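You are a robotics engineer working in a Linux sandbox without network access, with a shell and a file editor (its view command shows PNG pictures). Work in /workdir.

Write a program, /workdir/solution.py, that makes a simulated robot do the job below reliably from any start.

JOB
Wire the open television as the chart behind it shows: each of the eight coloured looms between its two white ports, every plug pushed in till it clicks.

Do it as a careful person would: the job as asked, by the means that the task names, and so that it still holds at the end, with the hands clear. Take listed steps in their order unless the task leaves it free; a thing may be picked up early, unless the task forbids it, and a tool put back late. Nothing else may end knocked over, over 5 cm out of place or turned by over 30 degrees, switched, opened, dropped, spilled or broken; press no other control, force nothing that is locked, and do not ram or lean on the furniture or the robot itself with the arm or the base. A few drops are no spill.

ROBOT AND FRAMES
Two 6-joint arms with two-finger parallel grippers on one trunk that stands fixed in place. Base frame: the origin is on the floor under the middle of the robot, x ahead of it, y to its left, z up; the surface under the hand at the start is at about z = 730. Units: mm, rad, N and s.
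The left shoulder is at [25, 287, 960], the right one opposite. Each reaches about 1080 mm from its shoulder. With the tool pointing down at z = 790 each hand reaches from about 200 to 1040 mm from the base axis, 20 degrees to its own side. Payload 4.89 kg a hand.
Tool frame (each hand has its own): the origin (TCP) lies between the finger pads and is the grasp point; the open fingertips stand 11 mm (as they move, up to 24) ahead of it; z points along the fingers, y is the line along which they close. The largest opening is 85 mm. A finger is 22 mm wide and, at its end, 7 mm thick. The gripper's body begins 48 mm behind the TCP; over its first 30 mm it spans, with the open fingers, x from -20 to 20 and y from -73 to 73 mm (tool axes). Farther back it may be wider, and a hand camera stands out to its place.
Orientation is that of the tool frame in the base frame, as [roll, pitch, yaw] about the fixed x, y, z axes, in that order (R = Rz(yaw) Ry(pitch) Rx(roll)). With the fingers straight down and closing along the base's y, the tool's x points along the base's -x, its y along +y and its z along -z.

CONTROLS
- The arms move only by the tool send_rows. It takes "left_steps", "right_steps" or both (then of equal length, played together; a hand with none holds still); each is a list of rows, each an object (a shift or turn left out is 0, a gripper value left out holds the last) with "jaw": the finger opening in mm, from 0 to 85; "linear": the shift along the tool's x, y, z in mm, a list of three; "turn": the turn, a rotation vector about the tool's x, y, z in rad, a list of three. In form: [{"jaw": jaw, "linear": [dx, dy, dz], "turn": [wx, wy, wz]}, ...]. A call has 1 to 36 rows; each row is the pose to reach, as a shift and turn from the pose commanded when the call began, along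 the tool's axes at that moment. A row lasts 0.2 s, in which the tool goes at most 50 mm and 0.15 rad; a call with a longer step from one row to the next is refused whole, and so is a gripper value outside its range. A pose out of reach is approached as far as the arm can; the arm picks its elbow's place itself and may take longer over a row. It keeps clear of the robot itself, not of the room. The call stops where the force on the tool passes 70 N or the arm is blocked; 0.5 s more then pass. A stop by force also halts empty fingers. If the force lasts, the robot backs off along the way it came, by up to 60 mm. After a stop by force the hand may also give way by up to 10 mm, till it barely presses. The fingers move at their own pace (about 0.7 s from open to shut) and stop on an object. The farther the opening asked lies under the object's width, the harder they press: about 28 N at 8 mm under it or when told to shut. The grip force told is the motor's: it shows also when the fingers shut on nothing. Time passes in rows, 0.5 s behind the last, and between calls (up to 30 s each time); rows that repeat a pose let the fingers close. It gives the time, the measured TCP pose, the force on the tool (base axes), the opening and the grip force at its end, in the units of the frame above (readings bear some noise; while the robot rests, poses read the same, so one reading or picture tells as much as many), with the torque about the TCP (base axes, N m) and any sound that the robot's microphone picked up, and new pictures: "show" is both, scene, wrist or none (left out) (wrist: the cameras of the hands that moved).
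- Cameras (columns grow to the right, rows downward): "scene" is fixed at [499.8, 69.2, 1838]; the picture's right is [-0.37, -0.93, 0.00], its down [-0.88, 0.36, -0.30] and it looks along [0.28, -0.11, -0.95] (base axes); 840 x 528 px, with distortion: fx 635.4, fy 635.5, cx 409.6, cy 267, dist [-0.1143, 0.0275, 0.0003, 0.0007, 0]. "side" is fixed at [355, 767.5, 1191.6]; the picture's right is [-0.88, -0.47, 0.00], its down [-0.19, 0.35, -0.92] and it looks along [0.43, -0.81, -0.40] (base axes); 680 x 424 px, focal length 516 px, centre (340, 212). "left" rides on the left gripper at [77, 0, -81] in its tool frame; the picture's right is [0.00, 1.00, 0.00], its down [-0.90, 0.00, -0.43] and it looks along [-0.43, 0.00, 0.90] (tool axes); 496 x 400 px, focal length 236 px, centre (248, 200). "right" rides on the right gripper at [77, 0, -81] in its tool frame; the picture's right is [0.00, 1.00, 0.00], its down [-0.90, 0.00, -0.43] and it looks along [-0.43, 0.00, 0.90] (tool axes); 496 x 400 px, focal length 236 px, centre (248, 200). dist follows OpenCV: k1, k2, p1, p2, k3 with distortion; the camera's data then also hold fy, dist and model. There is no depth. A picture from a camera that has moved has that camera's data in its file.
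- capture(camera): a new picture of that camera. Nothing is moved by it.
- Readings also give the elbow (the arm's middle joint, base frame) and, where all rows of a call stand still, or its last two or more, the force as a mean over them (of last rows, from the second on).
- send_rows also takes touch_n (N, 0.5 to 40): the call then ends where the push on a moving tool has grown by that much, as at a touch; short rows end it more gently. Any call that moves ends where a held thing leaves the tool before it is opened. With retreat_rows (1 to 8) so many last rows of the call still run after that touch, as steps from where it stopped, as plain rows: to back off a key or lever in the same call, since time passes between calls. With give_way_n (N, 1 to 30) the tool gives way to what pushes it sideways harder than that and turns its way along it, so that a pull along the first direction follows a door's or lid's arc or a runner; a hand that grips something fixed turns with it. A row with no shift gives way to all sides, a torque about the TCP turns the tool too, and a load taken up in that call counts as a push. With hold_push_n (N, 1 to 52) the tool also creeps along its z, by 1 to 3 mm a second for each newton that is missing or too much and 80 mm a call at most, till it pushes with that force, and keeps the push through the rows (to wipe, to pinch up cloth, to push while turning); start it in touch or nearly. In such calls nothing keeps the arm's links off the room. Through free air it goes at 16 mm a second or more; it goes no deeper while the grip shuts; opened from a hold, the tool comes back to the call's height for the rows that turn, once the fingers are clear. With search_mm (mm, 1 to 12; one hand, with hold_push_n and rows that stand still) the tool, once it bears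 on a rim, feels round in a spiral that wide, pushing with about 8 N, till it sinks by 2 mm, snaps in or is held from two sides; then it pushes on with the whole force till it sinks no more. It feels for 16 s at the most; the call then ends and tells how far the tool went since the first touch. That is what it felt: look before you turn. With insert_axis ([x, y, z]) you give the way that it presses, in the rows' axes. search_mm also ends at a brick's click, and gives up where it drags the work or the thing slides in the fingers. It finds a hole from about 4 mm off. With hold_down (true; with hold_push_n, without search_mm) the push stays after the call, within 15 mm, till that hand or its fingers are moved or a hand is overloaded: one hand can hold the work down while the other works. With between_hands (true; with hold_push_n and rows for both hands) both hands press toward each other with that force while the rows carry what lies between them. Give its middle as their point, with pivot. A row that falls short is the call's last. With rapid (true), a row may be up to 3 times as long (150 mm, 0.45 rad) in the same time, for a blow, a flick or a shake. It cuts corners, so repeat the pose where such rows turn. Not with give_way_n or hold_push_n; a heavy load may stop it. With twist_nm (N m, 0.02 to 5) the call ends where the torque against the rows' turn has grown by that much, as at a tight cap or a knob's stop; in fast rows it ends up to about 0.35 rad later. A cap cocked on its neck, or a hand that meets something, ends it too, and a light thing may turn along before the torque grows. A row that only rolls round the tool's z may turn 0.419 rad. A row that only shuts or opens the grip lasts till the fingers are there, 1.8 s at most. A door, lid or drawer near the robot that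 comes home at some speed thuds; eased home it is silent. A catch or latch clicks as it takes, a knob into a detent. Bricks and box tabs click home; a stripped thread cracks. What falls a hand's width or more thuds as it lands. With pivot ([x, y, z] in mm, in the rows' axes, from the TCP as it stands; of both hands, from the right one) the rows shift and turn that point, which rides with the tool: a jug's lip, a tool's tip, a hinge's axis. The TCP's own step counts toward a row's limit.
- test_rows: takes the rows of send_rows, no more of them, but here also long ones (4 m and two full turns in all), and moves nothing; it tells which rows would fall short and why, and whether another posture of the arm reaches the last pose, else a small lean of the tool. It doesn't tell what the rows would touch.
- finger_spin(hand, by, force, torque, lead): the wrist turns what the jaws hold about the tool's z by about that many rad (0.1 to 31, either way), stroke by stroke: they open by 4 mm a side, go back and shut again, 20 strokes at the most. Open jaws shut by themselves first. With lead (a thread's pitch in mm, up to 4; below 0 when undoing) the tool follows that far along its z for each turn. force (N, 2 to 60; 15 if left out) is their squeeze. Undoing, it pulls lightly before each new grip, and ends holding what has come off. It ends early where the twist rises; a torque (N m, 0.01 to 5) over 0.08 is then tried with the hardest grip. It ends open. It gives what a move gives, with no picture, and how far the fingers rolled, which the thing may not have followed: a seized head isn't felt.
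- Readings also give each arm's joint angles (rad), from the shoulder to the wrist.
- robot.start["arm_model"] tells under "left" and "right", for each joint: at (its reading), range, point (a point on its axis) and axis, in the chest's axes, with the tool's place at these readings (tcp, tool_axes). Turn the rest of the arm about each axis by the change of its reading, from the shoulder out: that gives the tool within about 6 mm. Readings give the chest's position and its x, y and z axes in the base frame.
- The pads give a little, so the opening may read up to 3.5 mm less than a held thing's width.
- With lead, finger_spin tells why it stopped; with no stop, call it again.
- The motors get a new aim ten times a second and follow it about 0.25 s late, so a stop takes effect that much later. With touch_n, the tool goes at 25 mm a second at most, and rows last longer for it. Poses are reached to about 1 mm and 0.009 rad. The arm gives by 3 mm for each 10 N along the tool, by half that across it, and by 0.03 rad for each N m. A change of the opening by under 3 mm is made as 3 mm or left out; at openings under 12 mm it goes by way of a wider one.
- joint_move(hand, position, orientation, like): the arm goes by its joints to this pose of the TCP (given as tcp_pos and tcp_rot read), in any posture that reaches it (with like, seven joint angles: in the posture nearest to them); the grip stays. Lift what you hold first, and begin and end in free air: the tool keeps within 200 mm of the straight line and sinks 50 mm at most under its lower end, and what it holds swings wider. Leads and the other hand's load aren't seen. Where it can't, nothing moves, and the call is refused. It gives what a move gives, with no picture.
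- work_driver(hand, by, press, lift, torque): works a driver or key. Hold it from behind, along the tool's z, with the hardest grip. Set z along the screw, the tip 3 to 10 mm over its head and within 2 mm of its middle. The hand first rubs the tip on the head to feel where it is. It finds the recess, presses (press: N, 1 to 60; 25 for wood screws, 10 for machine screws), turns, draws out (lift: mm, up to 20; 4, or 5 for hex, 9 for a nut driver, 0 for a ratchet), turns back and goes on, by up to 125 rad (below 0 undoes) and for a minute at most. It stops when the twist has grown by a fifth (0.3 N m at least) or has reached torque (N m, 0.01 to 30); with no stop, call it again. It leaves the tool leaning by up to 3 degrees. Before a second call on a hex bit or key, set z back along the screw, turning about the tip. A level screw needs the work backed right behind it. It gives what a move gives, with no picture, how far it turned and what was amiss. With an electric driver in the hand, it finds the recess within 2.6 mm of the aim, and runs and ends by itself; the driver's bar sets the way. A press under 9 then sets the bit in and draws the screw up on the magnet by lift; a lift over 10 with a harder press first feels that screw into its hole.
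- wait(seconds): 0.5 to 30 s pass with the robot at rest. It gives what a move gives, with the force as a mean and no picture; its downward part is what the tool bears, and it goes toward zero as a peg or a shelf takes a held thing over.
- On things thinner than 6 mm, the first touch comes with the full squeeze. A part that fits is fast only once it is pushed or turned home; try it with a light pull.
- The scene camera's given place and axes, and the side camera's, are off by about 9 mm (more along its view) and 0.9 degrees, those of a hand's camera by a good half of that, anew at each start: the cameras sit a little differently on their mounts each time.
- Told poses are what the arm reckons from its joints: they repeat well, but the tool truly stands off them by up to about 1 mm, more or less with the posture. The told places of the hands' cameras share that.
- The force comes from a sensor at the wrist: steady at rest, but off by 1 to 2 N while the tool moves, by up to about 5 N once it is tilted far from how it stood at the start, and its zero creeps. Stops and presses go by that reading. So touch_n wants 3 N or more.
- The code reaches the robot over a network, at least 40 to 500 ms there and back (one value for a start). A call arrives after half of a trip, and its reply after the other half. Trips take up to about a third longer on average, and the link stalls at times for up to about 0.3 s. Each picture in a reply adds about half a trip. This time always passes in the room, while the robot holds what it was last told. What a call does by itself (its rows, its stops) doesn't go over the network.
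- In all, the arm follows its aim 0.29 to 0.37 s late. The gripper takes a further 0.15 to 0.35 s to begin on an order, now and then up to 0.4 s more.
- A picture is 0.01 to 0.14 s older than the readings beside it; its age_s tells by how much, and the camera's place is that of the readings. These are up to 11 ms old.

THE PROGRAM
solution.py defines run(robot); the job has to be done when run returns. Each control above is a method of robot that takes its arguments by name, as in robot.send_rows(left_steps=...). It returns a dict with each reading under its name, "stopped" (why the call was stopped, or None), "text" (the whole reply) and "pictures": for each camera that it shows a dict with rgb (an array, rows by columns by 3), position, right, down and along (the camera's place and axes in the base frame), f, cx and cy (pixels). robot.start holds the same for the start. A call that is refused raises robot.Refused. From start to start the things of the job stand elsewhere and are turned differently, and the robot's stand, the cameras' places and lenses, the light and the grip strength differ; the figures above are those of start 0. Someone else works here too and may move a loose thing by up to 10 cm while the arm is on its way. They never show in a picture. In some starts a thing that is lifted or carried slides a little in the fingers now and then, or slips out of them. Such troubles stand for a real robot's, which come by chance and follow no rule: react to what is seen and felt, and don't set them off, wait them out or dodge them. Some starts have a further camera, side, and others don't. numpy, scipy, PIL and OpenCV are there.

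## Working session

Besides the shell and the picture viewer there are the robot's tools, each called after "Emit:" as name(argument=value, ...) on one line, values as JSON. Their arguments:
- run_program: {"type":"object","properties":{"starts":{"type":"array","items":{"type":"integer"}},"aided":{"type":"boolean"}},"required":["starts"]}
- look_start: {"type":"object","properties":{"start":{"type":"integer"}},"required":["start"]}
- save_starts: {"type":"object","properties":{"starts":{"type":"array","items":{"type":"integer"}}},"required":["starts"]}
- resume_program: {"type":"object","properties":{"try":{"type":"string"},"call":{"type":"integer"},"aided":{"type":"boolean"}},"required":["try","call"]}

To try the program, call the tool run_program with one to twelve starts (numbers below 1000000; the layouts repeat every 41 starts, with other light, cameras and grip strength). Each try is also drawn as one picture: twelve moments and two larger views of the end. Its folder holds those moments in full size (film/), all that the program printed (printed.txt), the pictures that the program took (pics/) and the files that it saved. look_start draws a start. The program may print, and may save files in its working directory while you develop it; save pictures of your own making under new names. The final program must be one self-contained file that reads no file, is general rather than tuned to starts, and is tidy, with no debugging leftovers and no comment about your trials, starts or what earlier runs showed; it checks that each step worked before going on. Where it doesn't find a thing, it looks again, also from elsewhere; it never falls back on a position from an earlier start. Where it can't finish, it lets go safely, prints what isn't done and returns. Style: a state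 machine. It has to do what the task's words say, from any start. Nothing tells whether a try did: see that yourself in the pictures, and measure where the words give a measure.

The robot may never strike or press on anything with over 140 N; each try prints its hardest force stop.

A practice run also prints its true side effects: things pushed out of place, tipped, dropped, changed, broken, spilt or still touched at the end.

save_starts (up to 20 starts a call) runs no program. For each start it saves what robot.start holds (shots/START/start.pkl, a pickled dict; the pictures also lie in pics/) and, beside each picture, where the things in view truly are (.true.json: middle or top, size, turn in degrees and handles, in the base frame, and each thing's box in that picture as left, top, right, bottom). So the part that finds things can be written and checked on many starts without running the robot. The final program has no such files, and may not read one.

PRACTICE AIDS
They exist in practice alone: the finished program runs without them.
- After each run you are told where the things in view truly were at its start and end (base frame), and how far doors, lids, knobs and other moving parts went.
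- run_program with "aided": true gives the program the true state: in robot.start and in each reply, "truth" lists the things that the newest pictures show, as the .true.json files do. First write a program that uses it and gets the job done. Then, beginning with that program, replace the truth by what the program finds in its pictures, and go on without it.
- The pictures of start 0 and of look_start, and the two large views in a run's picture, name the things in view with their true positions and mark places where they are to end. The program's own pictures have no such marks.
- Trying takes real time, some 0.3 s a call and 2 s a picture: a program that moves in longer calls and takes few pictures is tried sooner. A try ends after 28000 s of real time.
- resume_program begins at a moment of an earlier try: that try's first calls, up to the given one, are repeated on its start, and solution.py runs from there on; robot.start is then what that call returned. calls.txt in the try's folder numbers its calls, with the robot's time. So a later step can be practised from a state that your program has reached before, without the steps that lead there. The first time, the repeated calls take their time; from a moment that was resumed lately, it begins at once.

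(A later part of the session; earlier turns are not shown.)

```bash
cd /workdir/dev; wc -l parts/*.py; cat parts/p9.py
```

```text
  102 parts/p0.py
  108 parts/p1.py
  261 parts/p2.py
  279 parts/p3.py
  105 parts/p4.py
  245 parts/p5.py
  132 parts/p6.py
  268 parts/p7.py
  312 parts/p8.py
  447 parts/p9.py
 2259 total
# ----------------------------------------------------------------- looking

def aimed(hand, orientation, target, angles, length):
    """The tool frame whose camera sees a target from this far, at these
    angles forward and sideways from the fingers; and the line of sight."""
    sight = orientation[:3, :3] @ (-np.tan(angles[0]), np.tan(angles[1]), 1)
    sight /= norm(sight)
    eye = (orientation @ hand.mount)[:3, 3]
    return shifted(orientation, target - length * sight - eye), sight


def close_viewpoints(grip, obstacles):
    """Two tool frames near a grip that see its piece from different angles."""
    hand, target = grip.hand, grip.piece[:3, 3]
    upright = tool_frame(target + 80 * UP, hand.coordinates(grip.tool)[3])
    options = []
    for (cost, orientation), angles in itertools.product(
            ((0, grip.tool), (0.3, upright), (0.4, hand.eased(upright))),
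            ((0.02, 0), (0.12, 0.4), (0.12, -0.4), (0.25, 0), (0.45, 0), (0.62, 0))):
        for length in (145, 165, 190, 220):
            tool, sight = aimed(hand, orientation, target, angles, length)
            if (sight[2] < -0.65 and tool[2, 3] > target[2] + 45 and hand.reaches(tool, 12)
                    and obstacles.gap(hand, tool, JAW_OPEN) > 14):
                options.append((cost + abs(angles[1]) + length / 100, sight, tool))
                break

    def drawback(pair):
        (cost, sight, _), (other_cost, other_sight, _) = pair
        return cost + other_cost + 5 * max(0.0, 0.6 - norm(sight - other_sight))

    pair = min(itertools.combinations(options, 2), key=drawback, default=())
    return [tool for _, _, tool in pair]


# Where to look from, for each area: x, y, z and the way the camera looks.
LOOKOUTS = {
    "pan": ((0, 0, 890, AWAY),),
    "left": ((20, 410, 880, RIGHTWARD), (20, 290, 880, RIGHTWARD)),
    "right": ((20, -400, 880, LEFTWARD), (20, -290, 880, LEFTWARD)),
    "pan, closer": ((-10, 130, 870, AWAY), (-10, -130, 870, AWAY), (-30, 0, 870, TOWARD)),
    "edges": ((-110, 330, 890, AWAY), (70, 330, 890, AWAY), (-110, 0, 890, AWAY),
              (-110, -330, 890, AWAY), (70, -330, 890, AWAY)),
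}
PORT_LOOKOUTS = ((-35, -150, 850, AWAY), (-35, -50, 850, AWAY), (75, -60, 850, AWAY),
                 (75, 65, 850, AWAY), (-35, 50, 850, AWAY), (-35, 150, 850, AWAY))
# For the left hand, mirrored for the right: x, y, z, yaw and lean.
CALIBRATION_POSES = ((-20, 90, 960, -0.26, 0.17), (-60, 120, 890, -1.4, 0),
                     (-30, 150, 860, -2.44, 0), (-50, 110, 870, 1.05, 0),
                     (-10, 130, 860, 0, 0.35))
# In the base frame.
SEARCH_SPOTS = ((660, 20, 1030), (600, -100, 1080), (660, 200, 1060), (560, 60, 1120))
SEARCH_AREA = (400, 1200, -750, 550)
PARKING = (400, 340, 1060)


# ------------------------------------------------------- the state machine

class State(Enum):
    FIND_SET = auto()
    CALIBRATE = auto()
    SURVEY = auto()
    PLAN = auto()
    INSPECT = auto()
    GRASP = auto()
    CARRY = auto()
    ALIGN = auto()
    INSERT = auto()
    PUT_DOWN = auto()
    TURN_OVER = auto()
    RELEASE = auto()
    VERIFY = auto()
    FINISH = auto()


MOST_ATTEMPTS = 20
# For each attempt at a port: the push and the width of the search.
PUSHES = ((22, 2.5), (26, 4), (34, 4))
GIVE = 0.42  # of the arm, in mm for each N
CRUISE = 850.0


class Wiring:
    """Each state is the method of its name and returns the next state."""

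    def __init__(self, robot):
        self.hands = [Hand(robot, "left"), Hand(robot, "right")]
        self.hand = self.hands[0]
        self.layout = Layout()
        self.stale = ["right", "pan", "left"]
        self.plan_made = self.holding = None
        self.failures, self.twists = [], {}
        self.attempts, self.shifts = Counter(), Counter()
        self.calibrations = self.searches = self.checks = 0
        self.doubts = self.pushes = self.upsets = 0

    def step(self, state):
        """A state that is broken off is followed by a fresh look."""
        try:
            return getattr(self, state.name.lower())()
        except (self.hand.robot.Refused, ValueError) as error:
            print(f"{state.name} was broken off: {error}")
        self.upsets += 1
        if state is State.FINISH:
            return None
        if self.upsets > 3 or state in (State.FIND_SET, State.CALIBRATE):
            return State.FINISH
        self.stale = ["pan", "left", "right"]
        return State.PUT_DOWN if self.holding else State.SURVEY

    # Moving an empty hand

    def park(self, hand):
        spot = tool_frame(np.multiply(PARKING, (1, hand.sign, 1)))
        self.steer(hand, hand.base_to_tv @ spot, JAW_OPEN)

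    def travel(self, hand, goal, jaw=JAW_OPEN):
        """Only one hand is over the bench at a time."""
        if hand is not self.hand:
            self.park(self.hand)
        self.hand = hand
        return self.steer(hand, goal, jaw)

    def steer(self, hand, goal, jaw):
        """Take the shortest of three ways that is clear."""
        def raised(tool):
            return shifted(tool, max(0.0, CRUISE - tool[2, 3]) * UP)

        def in_the_open(tool):
            x, y, z, yaw = hand.coordinates(tool)[:4]
            return tool_frame((min(x, -20), max(y, -360), max(z, CRUISE + 30)), yaw)

        here, obstacles = hand.tool, Obstacles(self.layout)
        widest = max(jaw, hand.jaw)
        gap = min(12.0, *(obstacles.gap(hand, tool, widest) - 1 for tool in (here, goal)))
        for way in ([], [raised(here), raised(goal)],
                    [raised(here), in_the_open(here), in_the_open(goal), raised(goal)]):
            if obstacles.passes(hand, [here, *way, goal], widest, gap):
                break
        return hand.move(*way, goal, jaw=jaw, hold=1)

    def look_from(self, x, y, z, yaw):
        """A picture by the hand that is best placed to take it."""
        tool = tool_frame((x, y, z), yaw)
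        hand = min(self.hands, key=lambda hand: (
            not hand.reaches(tool), hand.sign * y < -200, hand is not self.hand))
        self.travel(hand, hand.eased(tool))
        return hand.look()

    # Getting ready

    def find_set(self):
        left, right = self.hands
        right.move(tool_frame(np.multiply(PARKING, (1, -1, 1))), jaw=JAW_OPEN)
        for spot in SEARCH_SPOTS:
            left.move(tool_frame(spot), jaw=JAW_OPEN, hold=1)
            place, share = find_boards(left.look(), SEARCH_AREA,
                                       np.radians(np.arange(-20, 21, 2)))
            if share > 0.35:
                for hand in self.hands:
                    hand.base_to_tv, hand.surroundings = inv(place), Obstacles(self.layout)
                return State.CALIBRATE
        print("The television was not found.")
        return State.FINISH

    def calibrate(self):
        """A poor fit is tried again with pictures from a little higher up."""
        views = []
        for hand in self.hands:
            hand.mount = hand.told_mount
            for x, y, z, yaw, lean in CALIBRATION_POSES:
                position = (x, hand.sign * y, z + 12 * self.calibrations)
                self.travel(hand, tool_frame(position, hand.sign * yaw, lean))
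                views.append(hand.look())
        if calibrate(self.hands, views) > 0.6 - 0.08 * self.calibrations:
            for hand in self.hands:
                balance_white(hand, [view for view in views if view.hand is hand])
            return State.SURVEY
        self.calibrations += 1
        if self.calibrations < 3:
            return State.CALIBRATE
        print("The cameras could not be calibrated.")
        return State.FINISH

    # Choosing

    def survey(self):
        for area in dict.fromkeys(self.stale):
            for lookout in LOOKOUTS[area]:
                self.layout.update(Colours(self.look_from(*lookout)))
        self.stale = []
        return State.PLAN

    def ranking(self):
        """The unwired looms: one that is begun first, then in their best
        order, but each after those that lie on it."""
        layout, order = self.layout, []

        def enter(loom, waiting):
            if loom not in order and loom not in waiting:
                for upper in [] if layout.seats(loom) else layout.covers(loom):
                    enter(upper, waiting + [loom])
                order.append(loom)

        unwired = filter(layout.open_ports, LOOMS)
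        for loom in sorted(unwired, key=lambda loom: not layout.seats(loom)):
            enter(loom, [])
        return [loom for loom in order if self.attempts[loom] < MOST_ATTEMPTS]

    def planner(self, loom):
        return Planner(self.layout, loom, self.hands, self.failures)

    def plan(self):
        self.layout.trace_cords()
        looms = self.ranking()
        if not looms:
            return State.VERIFY
        for loom in looms:
            if not self.layout.loose(loom) and self.searches < 2:
                break
            self.plan_made = self.planner(loom).best(self.shifts[loom])
            if self.plan_made:
                self.attempts[loom] += 1
                return State.INSPECT
        self.searches += 1
        self.stale = ["pan, closer"] if self.searches == 1 else list(LOOKOUTS)
        return State.SURVEY if self.searches < 4 else State.VERIFY

    def inspect(self):
        """Look at the chosen piece from close by, and plan its grip anew.
        If that turns out much harder, all ways are weighed once more."""
        grip, expected = self.plan_made.grip, self.plan_made.cost
        pictures = []
        for tool in close_viewpoints(grip, Obstacles(self.layout)):
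            self.travel(grip.hand, tool)
            pictures.append(Colours(grip.hand.look()))
        for colours in sorted(pictures, key=lambda colours: colours.view.camera[2, 2]):
            self.layout.update(colours)
        plug = grip.plug and pictures and measure_plug(pictures, grip.loom, grip.piece)
        if plug:
            self.layout.add(plug)
        self.layout.trace_cords()
        if pictures and (plug or not grip.plug):
            self.plan_made = self.planner(grip.loom).best(self.shifts[grip.loom], grip)
            if self.plan_made and self.plan_made.grip.plug in (plug, None):
                self.doubts = (self.doubts + 1) % 3 if self.plan_made.cost > expected + 3 else 0
                return State.PLAN if self.doubts else State.GRASP
        return self.setback(grip)

    def setback(self, grip):
        self.failures.append(grip)
        self.stale.append(area_of(grip.piece))
        return State.SURVEY

    # Handling

    def grasp(self):
        grip = self.plan_made.grip
        hand, up = grip.hand, along_pads(grip.tool)
        self.travel(hand, shifted(grip.tool, 40 * up), grip.jaw)
        hand.move(shifted(grip.tool, 10 * up), hold=1, touch_n=6)
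        hand.move(grip.tool, touch_n=4, hold=1)
        if (hand.tool[2, 3] < grip.tool[2, 3] + 2
                or grip.by_sides and bite(grip.plug, hand.tool) > 0.3):
            hand.set_jaw(0)
            grip.take(hand.tool)
            self.holding, self.pushes = grip, 0
            self.stale = ["pan", area_of(grip.piece)]
            if grip.holds_askew():
                return State.TURN_OVER
            if grip.holds():
                if grip.by_sides:
                    self.measure_held(hand.look(), grip)
                return State.CARRY if self.plan_made.legs else State.INSERT
        self.let_go()
        return self.setback(grip)

    @staticmethod
    def measure_held(view, grip):
        """Find where the plug sits in the fingers.  One picture tells little
        about depth, so small changes along the line of sight are ignored."""
        colours, expected = Colours(view), view.tool @ grip.held
        firm, firm_met = fit_plug([colours], grip.loom, expected,
                                  [0.5, 0.4, 0.4, 0.01, 0.015, 0.015], (2, 1.5, 1.5), True)
        slid, slid_met = fit_plug([colours], grip.loom, expected,
                                  [3, 0.4, 3, 0.05, 0.15, 0.015], (6, 4, 3, 2, 1.5, 1.5), True)
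        plug = slid if slid_met > firm_met + 0.2 else firm
        sight = (expected - view.camera)[:3, 3]
        sight /= norm(sight)
        depth = np.clip((plug - expected)[:3, 3] @ sight, -6, 6)
        grip.held = inv(view.tool) @ shifted(plug, -depth * sight)

    def carry(self):
        plan = self.plan_made
        grip, hand = plan.grip, plan.grip.hand
        self.layout.forget(grip.loom)
        for leg in plan.legs:
            tools, options = plan.tools(leg), {} if leg.hanging else {"touch_n": 9}
            hand.move(*tools, step=32, hold=2, **options)
            if not grip.holds():
                self.stale = ["pan", "left", "right"]
                return State.PUT_DOWN
            if hand.stopped and norm(difference(hand.tool, tools[-1])[:3]) > 12:
                return State.PUT_DOWN
        return State.ALIGN if plan.port else State.RELEASE

    def align(self):
        """See the plug and its port in one picture, and bring them in line."""
        grip, port = self.plan_made.grip, self.plan_made.port
        hand = grip.hand
        view = hand.look()
        self.measure_held(view, grip)
        view.cover(plug_corners(grip.loom, view.tool @ grip.held, 1))
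        for loom in LOOMS:
            for seat in self.layout.seats(loom):
                view.cover(plug_corners(loom, shifted(seat, -7 * seat[:3, 0]), 1))
        register(view, [0.7] * 3 + [0.003] * 3, (2, 1.5, 1.5), 230)
        grip.held = view.correction @ grip.held
        home = grip.carrying(port.seat(1))
        if not hand.reaches(home, 0) or Obstacles(self.layout).gap(hand, home, grip.width) <= 0:
            return State.PUT_DOWN
        if not hand.move(grip.carrying(port.seat(HOVER_SHORT - 1)), hold=1, touch_n=6):
            return State.PUT_DOWN
        hand.move(grip.carrying(port.seat(8.5)), hold=1)
        return State.INSERT

    def insert(self):
        """Push till it clicks: straight at first, then feeling for the mouth,
        and harder at each new attempt."""
        grip, port = self.plan_made.grip, self.plan_made.port
        hand, (push, search) = grip.hand, PUSHES[self.pushes]
        hand.heard.discard("snap")
        if grip.holds():
            hand.move(grip.carrying(port.seat(-GIVE * push)), step=push / 32, hold=1, touch_n=push)
        in_line = norm(difference(port.seat(), hand.tool @ grip.held)[1:3]) < 4.5
        if grip.holds() and in_line and "snap" not in hand.heard:
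            hand.send([{}] * 3, hold_push_n=push, search_mm=search,
                      insert_axis=(heading(port.inward) @ hand.tool[:3, :3]).tolist(),
                      pivot=apply(grip.held, (PLUG_NOSE - 0.5, 0, 0)).tolist())
        if "snap" in hand.heard:
            self.layout.forget(grip.loom)
            self.layout.seated.add(port)
            self.searches = 0
            return State.RELEASE
        self.withdraw(grip, port)
        self.pushes += 1
        again = grip.holds() and in_line and self.pushes < len(PUSHES)
        return State.ALIGN if again else State.PUT_DOWN

    @staticmethod
    def withdraw(grip, port):
        """Straight out of the port, or up if the plug has slid over it."""
        hand, clear = grip.hand, grip.carrying(port.seat(HOVER_SHORT))
        if difference(port.seat(), hand.tool @ grip.held)[0] > 12:
            hand.move(shifted(hand.tool, 30 * UP))
        else:
            for _ in range(3):
                if distance(hand.tool, clear) > 2:
                    hand.move(clear, step=3, hold=1, touch_n=40)
        hand.move(grip.carrying(hover(port)), hold=1, touch_n=20)

    def put_down(self):
        """Lay what is held on a free spot nearby, to take it up afresh."""
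        self.failures.append(self.plan_made.grip)
        if self.plan_made.grip.hand.jaw > EMPTY_JAW:
            self.lower((0,))
        return State.RELEASE

    def turn_over(self):
        """A plug that is held askew is let go nearly flat.  Its cord may
        twist it back, so each attempt goes the other way round."""
        grip = self.plan_made.grip
        last = self.twists.get(grip.loom, np.copysign(0.95, roll_of(grip.plug.frame)))
        self.twists[grip.loom] = -last
        self.failures.append(grip)
        grip.width = grip.hand.jaw
        plan = self.planner(grip.loom).overturning(grip, (-last, last))
        if plan:
            self.plan_made = plan
            return State.CARRY
        self.lower((-last, last, 0))
        return State.RELEASE

    def lower(self, rolls):
        """Bring what is held to the floor, with the first roll that has room."""
        grip = self.plan_made.grip
        hand, planner = grip.hand, self.planner(grip.loom)
        self.layout.forget(grip.loom)
        jaw, start = hand.jaw + RELEASE_PLAY, hand.tool @ grip.held
        places = planner.resting_places(grip, start, (0, 25, 50, 80))[:40]
        for roll, (_, goal) in itertools.product(rolls, places):
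            tool = over_floor(grip.carrying(goal @ frame(roll=roll)), (jaw,),
                              floor_height(*goal[:2, 3]) + TIP_GAP)
            way = [shifted(end, (max(start[2, 3] + 10, goal[2, 3] + 25) - piece[2, 3]) * UP)
                   for end, piece in ((hand.tool, start), (tool, goal))]
            if hand.reaches(tool) and planner.obstacles.passes(hand, [*way, tool], jaw):
                hand.move(*way, touch_n=15)
                hand.move(tool, touch_n=8)
                return

    def release(self):
        plan = self.plan_made
        self.let_go()
        self.shifts[plan.grip.loom] += plan.port is None
        return State.VERIFY if "pop" in plan.grip.hand.heard else State.SURVEY

    def let_go(self):
        """Open the fingers a little, if they are shut, and draw them clear."""
        hand = self.hand
        if self.holding:
            hand.set_jaw(max(hand.jaw + RELEASE_PLAY, 12))
            self.holding = None
        hand.move(shifted(hand.tool, 45 * along_pads(hand.tool)), step=25)

    # Ending

    def verify(self):
        """See that every plug which has clicked still sits in its port."""
        pictures = [Colours(self.look_from(*lookout)) for lookout in PORT_LOOKOUTS]
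        for hand in self.hands:
            hand.heard.clear()
        loosened = [port for loom in LOOMS for port in loom.ports
                    if port in self.layout.seated and stands_out(pictures, loom, port) > 2.2]
        self.layout.seated -= set(loosened)
        self.checks += bool(loosened)
        self.stale.append("pan")
        work_left = self.ranking() and self.searches < 4 and self.checks < 8
        return State.SURVEY if work_left else State.FINISH

    def finish(self):
        for loom in LOOMS:
            for port in self.layout.open_ports(loom):
                print(f"Not done: the {loom.name} loom is not plugged into {port.name}.")
        if self.holding:
            self.lower((0,))
            self.let_go()
        self.park(self.hand)


def area_of(piece):
    x, y, _ = piece[:3, 3]
    return "pan" if within(CASE, x, y) else "left" if y > 0 else "right"


def run(robot):
    wiring, state = Wiring(robot), State.FIND_SET
    while state:
        state = wiring.step(state)
```

```bash
cd /workdir/dev; cat parts/p0.py parts/p1.py parts/p5.py
```

```text
"""Wire the open television: eight coloured looms, sixteen plugs.

The hand cameras are calibrated against the television itself.  From then on
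a state machine surveys the looms, plans one plug at a time, picks it up,
carries it to its port and pushes it in till it clicks.

Lengths are in mm, angles in rad, forces in N.  A frame is a 4 x 4 matrix.
Unless a name says otherwise, places are given in the television's frame: its
origin is on the floor under the set's middle, x points at the chart, y left.
"""
import itertools
from collections import Counter
from copy import copy
from dataclasses import dataclass, field
from enum import Enum, auto
from functools import lru_cache, partial

import cv2
import numpy as np
from numpy.linalg import inv, norm
from scipy import ndimage, sparse
from scipy.sparse.csgraph import dijkstra
from scipy.spatial.distance import cdist
from scipy.spatial.transform import Rotation

# ---------------------------------------------------------------- geometry

UP = np.array([0.0, 0.0, 1.0])
FINGERS_DOWN = np.diag([-1.0, 1.0, -1.0])


def frame(position=(0, 0, 0), yaw=0.0, pitch=0.0, roll=0.0):
    result = np.eye(4)
    result[:3, :3] = Rotation.from_euler("ZYX", [yaw, pitch, roll]).as_matrix()
    result[:3, 3] = position
    return result


def nudge(step):
    """The frame for a shift and a rotation vector, six numbers in all."""
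    result = frame(step[:3])
    result[:3, :3] = Rotation.from_rotvec(step[3:]).as_matrix()
    return result


def difference(start, end):
    """The nudge, along the axes of one frame, that leads to another."""
    step = inv(start) @ end
    return np.r_[step[:3, 3], Rotation.from_matrix(step[:3, :3]).as_rotvec()]


def apply(transform, points):
    return np.asarray(points) @ transform[:3, :3].T + transform[:3, 3]


def shifted(transform, shift):
    result = transform.copy()
    result[:3, 3] += shift
    return result


def heading(angle):
    return np.array([np.cos(angle), np.sin(angle), 0.0])


def yaw_of(transform):
    return np.arctan2(transform[1, 0], transform[0, 0])


def pitch_of(transform):
    return -np.arcsin(np.clip(transform[2, 0], -1, 1))


def roll_of(transform):
    """The roll of a thing that is the same upside down."""
    return wrap(2 * np.arctan2(transform[2, 1], transform[2, 2])) / 2


def bearing_of(vector):
    return np.arctan2(vector[1], vector[0])


def distance(one, other):
    """How far two frames lie apart, seen from above."""
    return norm(one[:2, 3] - other[:2, 3])


def wrap(angle):
    return (angle + np.pi) % (2 * np.pi) - np.pi


def tool_frame(position, yaw=0.0, lean=0.0, roll=0.0):
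    """Fingers down.  The camera looks toward yaw; a lean points them there."""
    result = frame(position, yaw, -lean, roll)
    result[:3, :3] = result[:3, :3] @ FINGERS_DOWN
    return result


def box_corners(xs, ys, zs):
    return np.array(list(itertools.product(xs, ys, zs)), float)


# ------------------------------------------------------- the things at hand

BENCH, PAN, BOARD, PORT_AXIS, PORT_TOP = 730.0, 760.0, 768.0, 773.6, 779.0
PORT_DEPTH = 10.3

# A plug's frame: origin in its middle, x toward its nose, z across its faces.
PLUG_REAR, PLUG_SHOULDER, PLUG_NOSE = -12.5, 5.5, 12.5
PLUG_HALF, NOSE_HALF = 5.0, 2.8
CORD = 4.0

LEFTWARD, RIGHTWARD, AWAY, TOWARD = np.pi / 2, -np.pi / 2, 0.0, np.pi


@dataclass(frozen=True)
class Port:
    """The middle of a port's mouth and the way in which its plug goes in."""
    name: str
    x: float
    y: float
    inward: float

    def seat(self, short_by=0.0):
        """The frame of a plug that is home, or that far short of it."""
        back = (PLUG_SHOULDER + short_by) * heading(self.inward)
        return frame(np.array([self.x, self.y, PORT_AXIS]) - back, self.inward)


@dataclass(frozen=True)
class Loom:
    """The span lies between the middles of the two plugs."""
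    name: str
    colour: tuple
    width: float
    pins: int
    span: float
    ports: tuple


# The wiring that the chart shows, in the order in which it is best done.
LOOMS = (
    Loom("green", (45, 114, 62), 12.5, 3, 265,
         (Port("SPK L", -97, 96, TOWARD), Port("MAIN", 9, -104.3, AWAY))),
    Loom("purple", (85, 53, 110), 12.5, 3, 170,
         (Port("KEYS", -97, -176.1, TOWARD), Port("MAIN", 9, -194.1, AWAY))),
    Loom("brown", (111, 74, 52), 17, 4, 168,
         (Port("SWITCH", -97, 187.1, TOWARD), Port("POWER", 9, 150, AWAY))),
    Loom("yellow", (148, 122, 20), 12.5, 3, 170,
         (Port("SPK R", -97, -96.3, TOWARD), Port("MAIN", 9, -149.1, AWAY))),
    Loom("pink", (210, 122, 157), 17, 4, 188,
         (Port("LIGHT", -97, 40.2, TOWARD), Port("POWER", 25, 85, LEFTWARD))),
    Loom("red", (168, 52, 48), 22, 5, 188,
         (Port("POWER", 107, 85, LEFTWARD), Port("MAIN", 107, -75, RIGHTWARD))),
    Loom("orange", (172, 94, 34), 17, 4, 188,
         (Port("POWER", 65, 85, LEFTWARD), Port("MAIN", 69, -75, RIGHTWARD))),
    Loom("blue", (42, 66, 135), 22, 5, 188,
         (Port("PANEL", -97, -37.2, TOWARD), Port("MAIN", 31, -75, RIGHTWARD))),
)

# Rectangles as x from, x to, y from, y to.
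CASE, PAN_AREA = (-139, 139, -226, 226), (-132, 132, -219, 219)
BOARDS = {
    "POWER": (9, 127, 85, 212), "MAIN": (9, 127, -212, -75),
    "SWITCH": (-127, -97, 162, 212), "SPK L": (-127, -97, 81, 153),
    "LIGHT": (-127, -97, 7.8, 72), "PANEL": (-127, -97, -70, -4.2),
    "SPK R": (-127, -97, -153, -81), "KEYS": (-127, -97, -211.8, -162.2),
}
# Brackets, the chart's foot and the parts on the boards, with their heights.
FITTINGS = (
    ((-155, -139, 138, 202), 756), ((-155, -139, -202, -138), 756),
    ((139, 170, -222, 222), 756),
    ((32, 124, 110, 208), 800), ((62, 104, -182, -140), 786),
    ((76, 127, -212, -185), 782), ((-127, -97, 108, 153), 784),
    ((-127, -97, -153, -108), 784),
)
CHART_FOOT, CHART_SLOPE, CHART_HALF, CHART_TOP = 160.0, 0.28, 222.0, 1040.0
BENCH_AREA = (-190, 258, -575, 575)
BACK_WALL, RIGHT_WALL = (258, 900, -900, 900), (-900, 900, -900, -585)
DOOR = (-900, -226, -900, -562)


def within(rectangle, x, y, margin=0.0):
    x0, x1, y0, y1 = rectangle
    return ((x > x0 - margin) & (x < x1 + margin)
            & (y > y0 - margin) & (y < y1 + margin))


def solids():
    """The boxes that stand on the bench or the pan, each as a rectangle and
    the heights of its foot and its top."""
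    for rectangle in BOARDS.values():
        yield rectangle, BOARD - 2, BOARD
    for rectangle, top in FITTINGS:
        yield rectangle, BOARD if top > PAN else BENCH, top
    for loom in LOOMS:
        half = loom.width / 2 + 1.3
        for port in loom.ports:
            corners = apply(frame((port.x, port.y, 0), port.inward),
                            [(0, -half, 0), (PORT_DEPTH, half, 0)])
            yield np.sort(corners, axis=0).T[:2].ravel(), BOARD, PORT_TOP


SOLIDS = tuple(solids())


def floor_height(x, y):
    return np.where(within(CASE, x, y), PAN, BENCH)


# ------------------------------------------------------- seeing the plugs

STRIP_FROM, STRIP_TO = -2.45, 2.9
BEVEL = 0.2


def plug_boxes(loom):
    """The low and high corners of a plug's body and of its nose."""
    half = loom.width / 2
    return np.array([[(PLUG_REAR, -half, -PLUG_HALF), (PLUG_SHOULDER, half, PLUG_HALF)],
                     [(PLUG_SHOULDER, 1.5 - half, -NOSE_HALF),
                      (PLUG_NOSE, half - 1.5, NOSE_HALF)]])


def crossings(points, eye, box):
    """Whether each point's line of sight meets a box before or behind it."""
    sight = points - eye + 1e-6
    near, far = (box[0] + 0.05 - eye) / sight, (box[1] - 0.05 - eye) / sight
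    enter = np.minimum(near, far).max(axis=1)
    meets = enter < np.maximum(near, far).min(axis=1)
    return meets & (enter < 1), meets & (enter >= 1)


def plug_edges(loom, eye, with_strips):
    """A plug's edges as they show from an eye, given in the plug's frame,
    and which of their points are in sight."""
    edges, axes = Edges(), np.eye(3)
    boxes = plug_boxes(loom) + [[[BEVEL], [-BEVEL]], [[0], [0]]]
    for box, (i, j, k) in itertools.product(boxes, ((0, 1, 2), (1, 2, 0), (2, 0, 1))):
        for high_j, high_k in itertools.product((0, 1), (0, 1)):
            start = box[0].copy()
            start[[j, k]] = box[high_j, j], box[high_k, k]
            end = start + axes[i] * (box[1, i] - box[0, i])
            faces = axes[[j, k]] * [[2 * high_j - 1], [2 * high_k - 1]]
            facing = faces @ (eye - start) / norm(eye - start)
            if facing.max() > 0 and not 0 < facing.min() < 0.2:
                edges.add(start + axes[i], end - axes[i], -faces[facing.argmin()],
                          ANY if facing.min() > 0 else OUTLINE, spacing=1.2)
    top = np.sign(eye[2]) * PLUG_HALF
    pitch = loom.width / (loom.pins + 1)
    for y in (np.arange(loom.pins) - (loom.pins - 1) / 2) * pitch:
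        if with_strips:
            for x in (STRIP_FROM, STRIP_TO):
                edges.add((x, y - 0.1, top), (x, y + 0.1, top), axes[0], ANY)
    edges.close()
    visible = np.ones(len(edges.points), bool)
    for box in boxes:
        before, behind = crossings(edges.points, eye, box)
        visible &= ~before
        edges.kind[behind] = ANY
    x, y, z = edges.points.T
    wires = (x < PLUG_REAR + 0.5) & (np.abs(y) < loom.width / 2 - 1.5) & (z * top < 0)
    return edges, visible & ~wires


def match_plug(colours, loom, plug, reach, held=False):
    view = colours.view
    eye = apply(inv(plug), view.camera[:3, 3])
    edges, visible = plug_edges(loom, eye, norm(eye) < 210 and reach <= 2)
    if not held:
        visible &= view.shows(apply(plug, edges.points))
    return match_edges(view, edges, visible, inv(view.camera) @ plug, reach,
                       colours.likeness(loom))


def fit_plug(pictures, loom, guess, slack, reaches=(3, 2, 1.5, 1.5), held=False):
    """Refine a plug's frame in one or more pictures.  Also gives the share
    of its edges that were met."""
    plug = guess
    for reach in reaches:
        found = [(match_plug(colours, loom, plug, reach, held),
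                  inv(colours.view.camera)) for colours in pictures]
        plug = guess @ nudge(solve_step(
            lambda step: np.concatenate([matches.misses(camera @ guess @ nudge(step))
                                         for matches, camera in found]),
            slack, scale=reach / 2.5))
    met = sum(matches.share_met(camera @ plug) * matches.sought
              for matches, camera in found)
    return plug, met / max(sum(matches.sought for matches, _ in found), 40)


def plug_evidence(colours, loom):
    """An image: +1 for the loom, -1 for anything else, 0 where hidden."""
    own = np.uint8(colours.likeness(loom) > 0.45)
    own = cv2.morphologyEx(own, cv2.MORPH_CLOSE, np.ones((5, 5), np.uint8))
    evidence = np.float32(own) * 2 - 1
    evidence[colours.floor == HIDDEN] *= 0.3
    evidence[colours.view.clear == 0] = 0
    return evidence


def plug_pattern(view, loom, plug, corner, size):
    """How a plug, the wires behind it and the ground around it would count."""
    body, nose = (box_corners(*box.T) for box in plug_boxes(loom))
    half = loom.width / 2
    around = box_corners((PLUG_REAR - 3, PLUG_NOSE + 7), (-half - 3, half + 3), (-5, 5))
    wake = box_corners((PLUG_REAR - 9, PLUG_REAR), (1 - half, half - 1), (-5, 3))
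    wires = np.vstack([box_corners((PLUG_REAR,), (3 - half, half - 3), (0, 2)),
                       box_corners((PLUG_REAR - 9,), (-1, 1), (-1, 1))])
    strips = box_corners((STRIP_FROM - 0.5, STRIP_TO + 0.5), (1 - half, half - 1), (PLUG_HALF,))
    pattern = np.zeros((size, size), np.float32)
    for corners, value in ((around, -0.7), (wake, 0), (wires, 0.7), (nose, 1), (body, 1),
                           (strips, 0)):
        outline = view.project(apply(plug, corners)) - corner
        cv2.fillConvexPoly(pattern, cv2.convexHull(np.int32(outline * 8)), value, shift=3)
    return pattern


def cord_behind(colours, loom, plug):
    """How much more of the loom's colour trails behind a plug than ahead."""
    radius, angle = np.mgrid[17:36:3.0, -0.5:0.51:0.04]
    fan = np.dstack([radius * np.cos(angle), radius * np.sin(angle), 0 * angle - 2])
    behind, ahead = (
        np.minimum(colours.view.read(colours.likeness(loom), apply(plug, fan * (way, 1, 1)))
                   .max(axis=1), 0.5).mean() for way in (-1, 1))
    return 2 * (behind - ahead)


def seek_plug(colours, loom, spot, evidence, radius=9.0):
    """The best frame for a plug that lies near a spot, and how well its
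    outline agrees with the picture."""
    view = colours.view
    middle = np.array([spot[0], spot[1], floor_height(*spot[:2]) + PLUG_HALF])
    scale, centre = view.scale(middle), view.project(middle)
    half, play = int(34 * scale), int(radius * scale)
    size = 2 * half + 1
    area = cv2.warpAffine(evidence, np.c_[np.eye(2), half + play - centre],
                          (size + 2 * play,) * 2)
    trials = []
    for yaw in np.radians(np.arange(0, 360, 10)):
        pattern = plug_pattern(view, loom, frame(middle, yaw), centre - half, size)
        scores = cv2.matchTemplate(area, pattern, cv2.TM_CCORR) / np.abs(pattern).sum()
        _, score, _, place = cv2.minMaxLoc(scores)
        plug = frame(view.locate(*(centre + place - play), middle[2]), yaw)
        trials.append((score + 0.2 * cord_behind(colours, loom, plug), plug, score))
    return max(trials, key=lambda trial: trial[0])[1:]


def colour_agrees(view, loom, plug):
    """Whether the plain part of a plug's top has this loom's colour."""
    patch = box_corners((-10.5, -8, -5.5), (-3, 0, 3), (np.sign(plug[2, 2]) * PLUG_HALF,))
    if abs(roll_of(plug)) > np.pi / 4:
        patch = box_corners((-9, -4, 1), (np.sign(plug[2, 1]) * loom.width / 2,), (-2, 0, 2))
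    seen = np.median(view.read(view.rgb, apply(plug, patch)), axis=0) * view.hand.gain

    def unlikeness(other):
        colours = np.add(other.colour, np.linspace(0, SHEENS[1], 4)[:, None])
        tint = np.arcsinh(chroma(seen) / 0.6) - np.arcsinh(chroma(colours) / 0.6)
        light = 0.5 * np.log((seen.sum() + 1) / colours.sum(axis=1))
        return norm(np.c_[tint, light], axis=1).min()

    return unlikeness(loom) < min(map(unlikeness, LOOMS)) + 0.08


def plug_corners(loom, plug, margin=0.0):
    half = loom.width / 2 + margin
    return apply(plug, box_corners((PLUG_REAR - margin, PLUG_NOSE + margin),
                                   (-half, half), (-PLUG_HALF, PLUG_HALF)))


def in_sight(view, loom, plug, margin):
    return (view.shows(plug_corners(loom, plug, margin)).all()
            and view.scale(plug[:3, 3]) > COARSEST_SCALE)


@dataclass(eq=False)
class Plug:
    """A loose plug, as last seen."""
    loom: Loom
    frame: np.ndarray
    score: float


def plug_candidates(colours, loom, taken):
    """What could be plugs of a loom, apart from those at the frames that are
    taken.  A plug is thicker than its cord."""
    view, evidence = colours.view, plug_evidence(colours, loom)
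    thickness = cv2.distanceTransform(np.uint8(evidence > 0), cv2.DIST_L2, 5) / colours.scale
    thickness[(colours.floor == HIDDEN) | (colours.scale < COARSEST_SCALE)] = 0
    for _ in range(5):
        _, peak, _, pixel = cv2.minMaxLoc(thickness)
        if peak < 3.4:
            break
        spot, scale = colours.spots[pixel[::-1]], colours.scale[pixel[::-1]]
        cv2.circle(thickness, pixel, int(15 * scale), 0, -1)
        if any(distance(frame(spot), other) < 22 for other in taken):
            continue
        guess, score = seek_plug(colours, loom, spot, evidence, 11)
        if score > 0.28:
            plug, met = fit_plug([colours], loom, guess, [2, 2, 0.1, 1e-3, 1e-3, 0.1], (2, 1.5))
            if score + met > 0.65 and colour_agrees(view, loom, plug):
                yield Plug(loom, plug, score + met)


def find_plugs(colours, looms, taken):
    """The plugs that a picture shows whole, the clearest first."""
    found = []
    candidates = [plug for loom in looms for plug in plug_candidates(colours, loom, taken)]
    for plug in sorted(candidates, key=lambda plug: -plug.score):
        if all(distance(plug.frame, other.frame) > (24 if other.loom is plug.loom else 11)
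               for other in found):
            found.append(plug)
    return [plug for plug in found if in_sight(colours.view, plug.loom, plug.frame, 2)]


def measure_plug(pictures, loom, near):
    """A plug's place and tilt from two close pictures; None if it is gone."""
    found = [seek_plug(colours, loom, near[:3, 3], plug_evidence(colours, loom), 14)
             for colours in pictures]
    if min(score for _, score in found) < 0.3:
        return None
    eyes = [colours.view.camera[:3, 3] for colours in pictures]
    rays = [(plug[:3, 3] - eye) / norm(plug[:3, 3] - eye)
            for (plug, _), eye in zip(found, eyes)]
    across = [np.eye(3) - np.outer(ray, ray) for ray in rays]
    middle = np.linalg.solve(sum(across), sum(a @ eye for a, eye in zip(across, eyes)))
    best, score = max(found, key=lambda entry: entry[1])

    def fit(guess):
        return fit_plug(pictures, loom, guess, [3, 3, 1.5, 0.15, 0.1, 0.15])

    fits = [fit(best)] + [fit(frame(middle, yaw_of(best), pitch)) for pitch in (0, -0.2, 0.2)]
    if max(met for _, met in fits) < 0.75:
        for tilts in itertools.product((-0.3, 0, 0.3), (-0.6, -0.2, 0, 0.2, 0.6),
                                       (0, -0.45, 0.45, -1.1, 1.1, np.pi / 2)):
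            plug, met = fit(frame(middle, yaw_of(best) + tilts[0], *tilts[1:]))
            fits.append((plug, met - 0.1))
    plug, met = max(fits, key=lambda entry: entry[1])
    if met < 0.3 or not colour_agrees(pictures[-1].view, loom, plug):
        return None
    return Plug(loom, plug, score + met)


def stands_out(pictures, loom, port):
    """How far a plug stands out of its port; infinite if it is not there."""
    seat, results = port.seat(), []
    for colours in pictures:
        if in_sight(colours.view, loom, seat, 0) and colours.view.scale(seat[:3, 3]) > 1.05:
            plug, met = fit_plug([colours], loom, seat, [3, 0.4, 0.2, 0.02, 0.02, 0.05],
                                 (6, 4, 2, 1.5))
            there = met > 0.2 and colour_agrees(colours.view, loom, plug)
            results.append(-difference(seat, plug)[0] if there else np.inf)
    return min(results, default=0.0)
```

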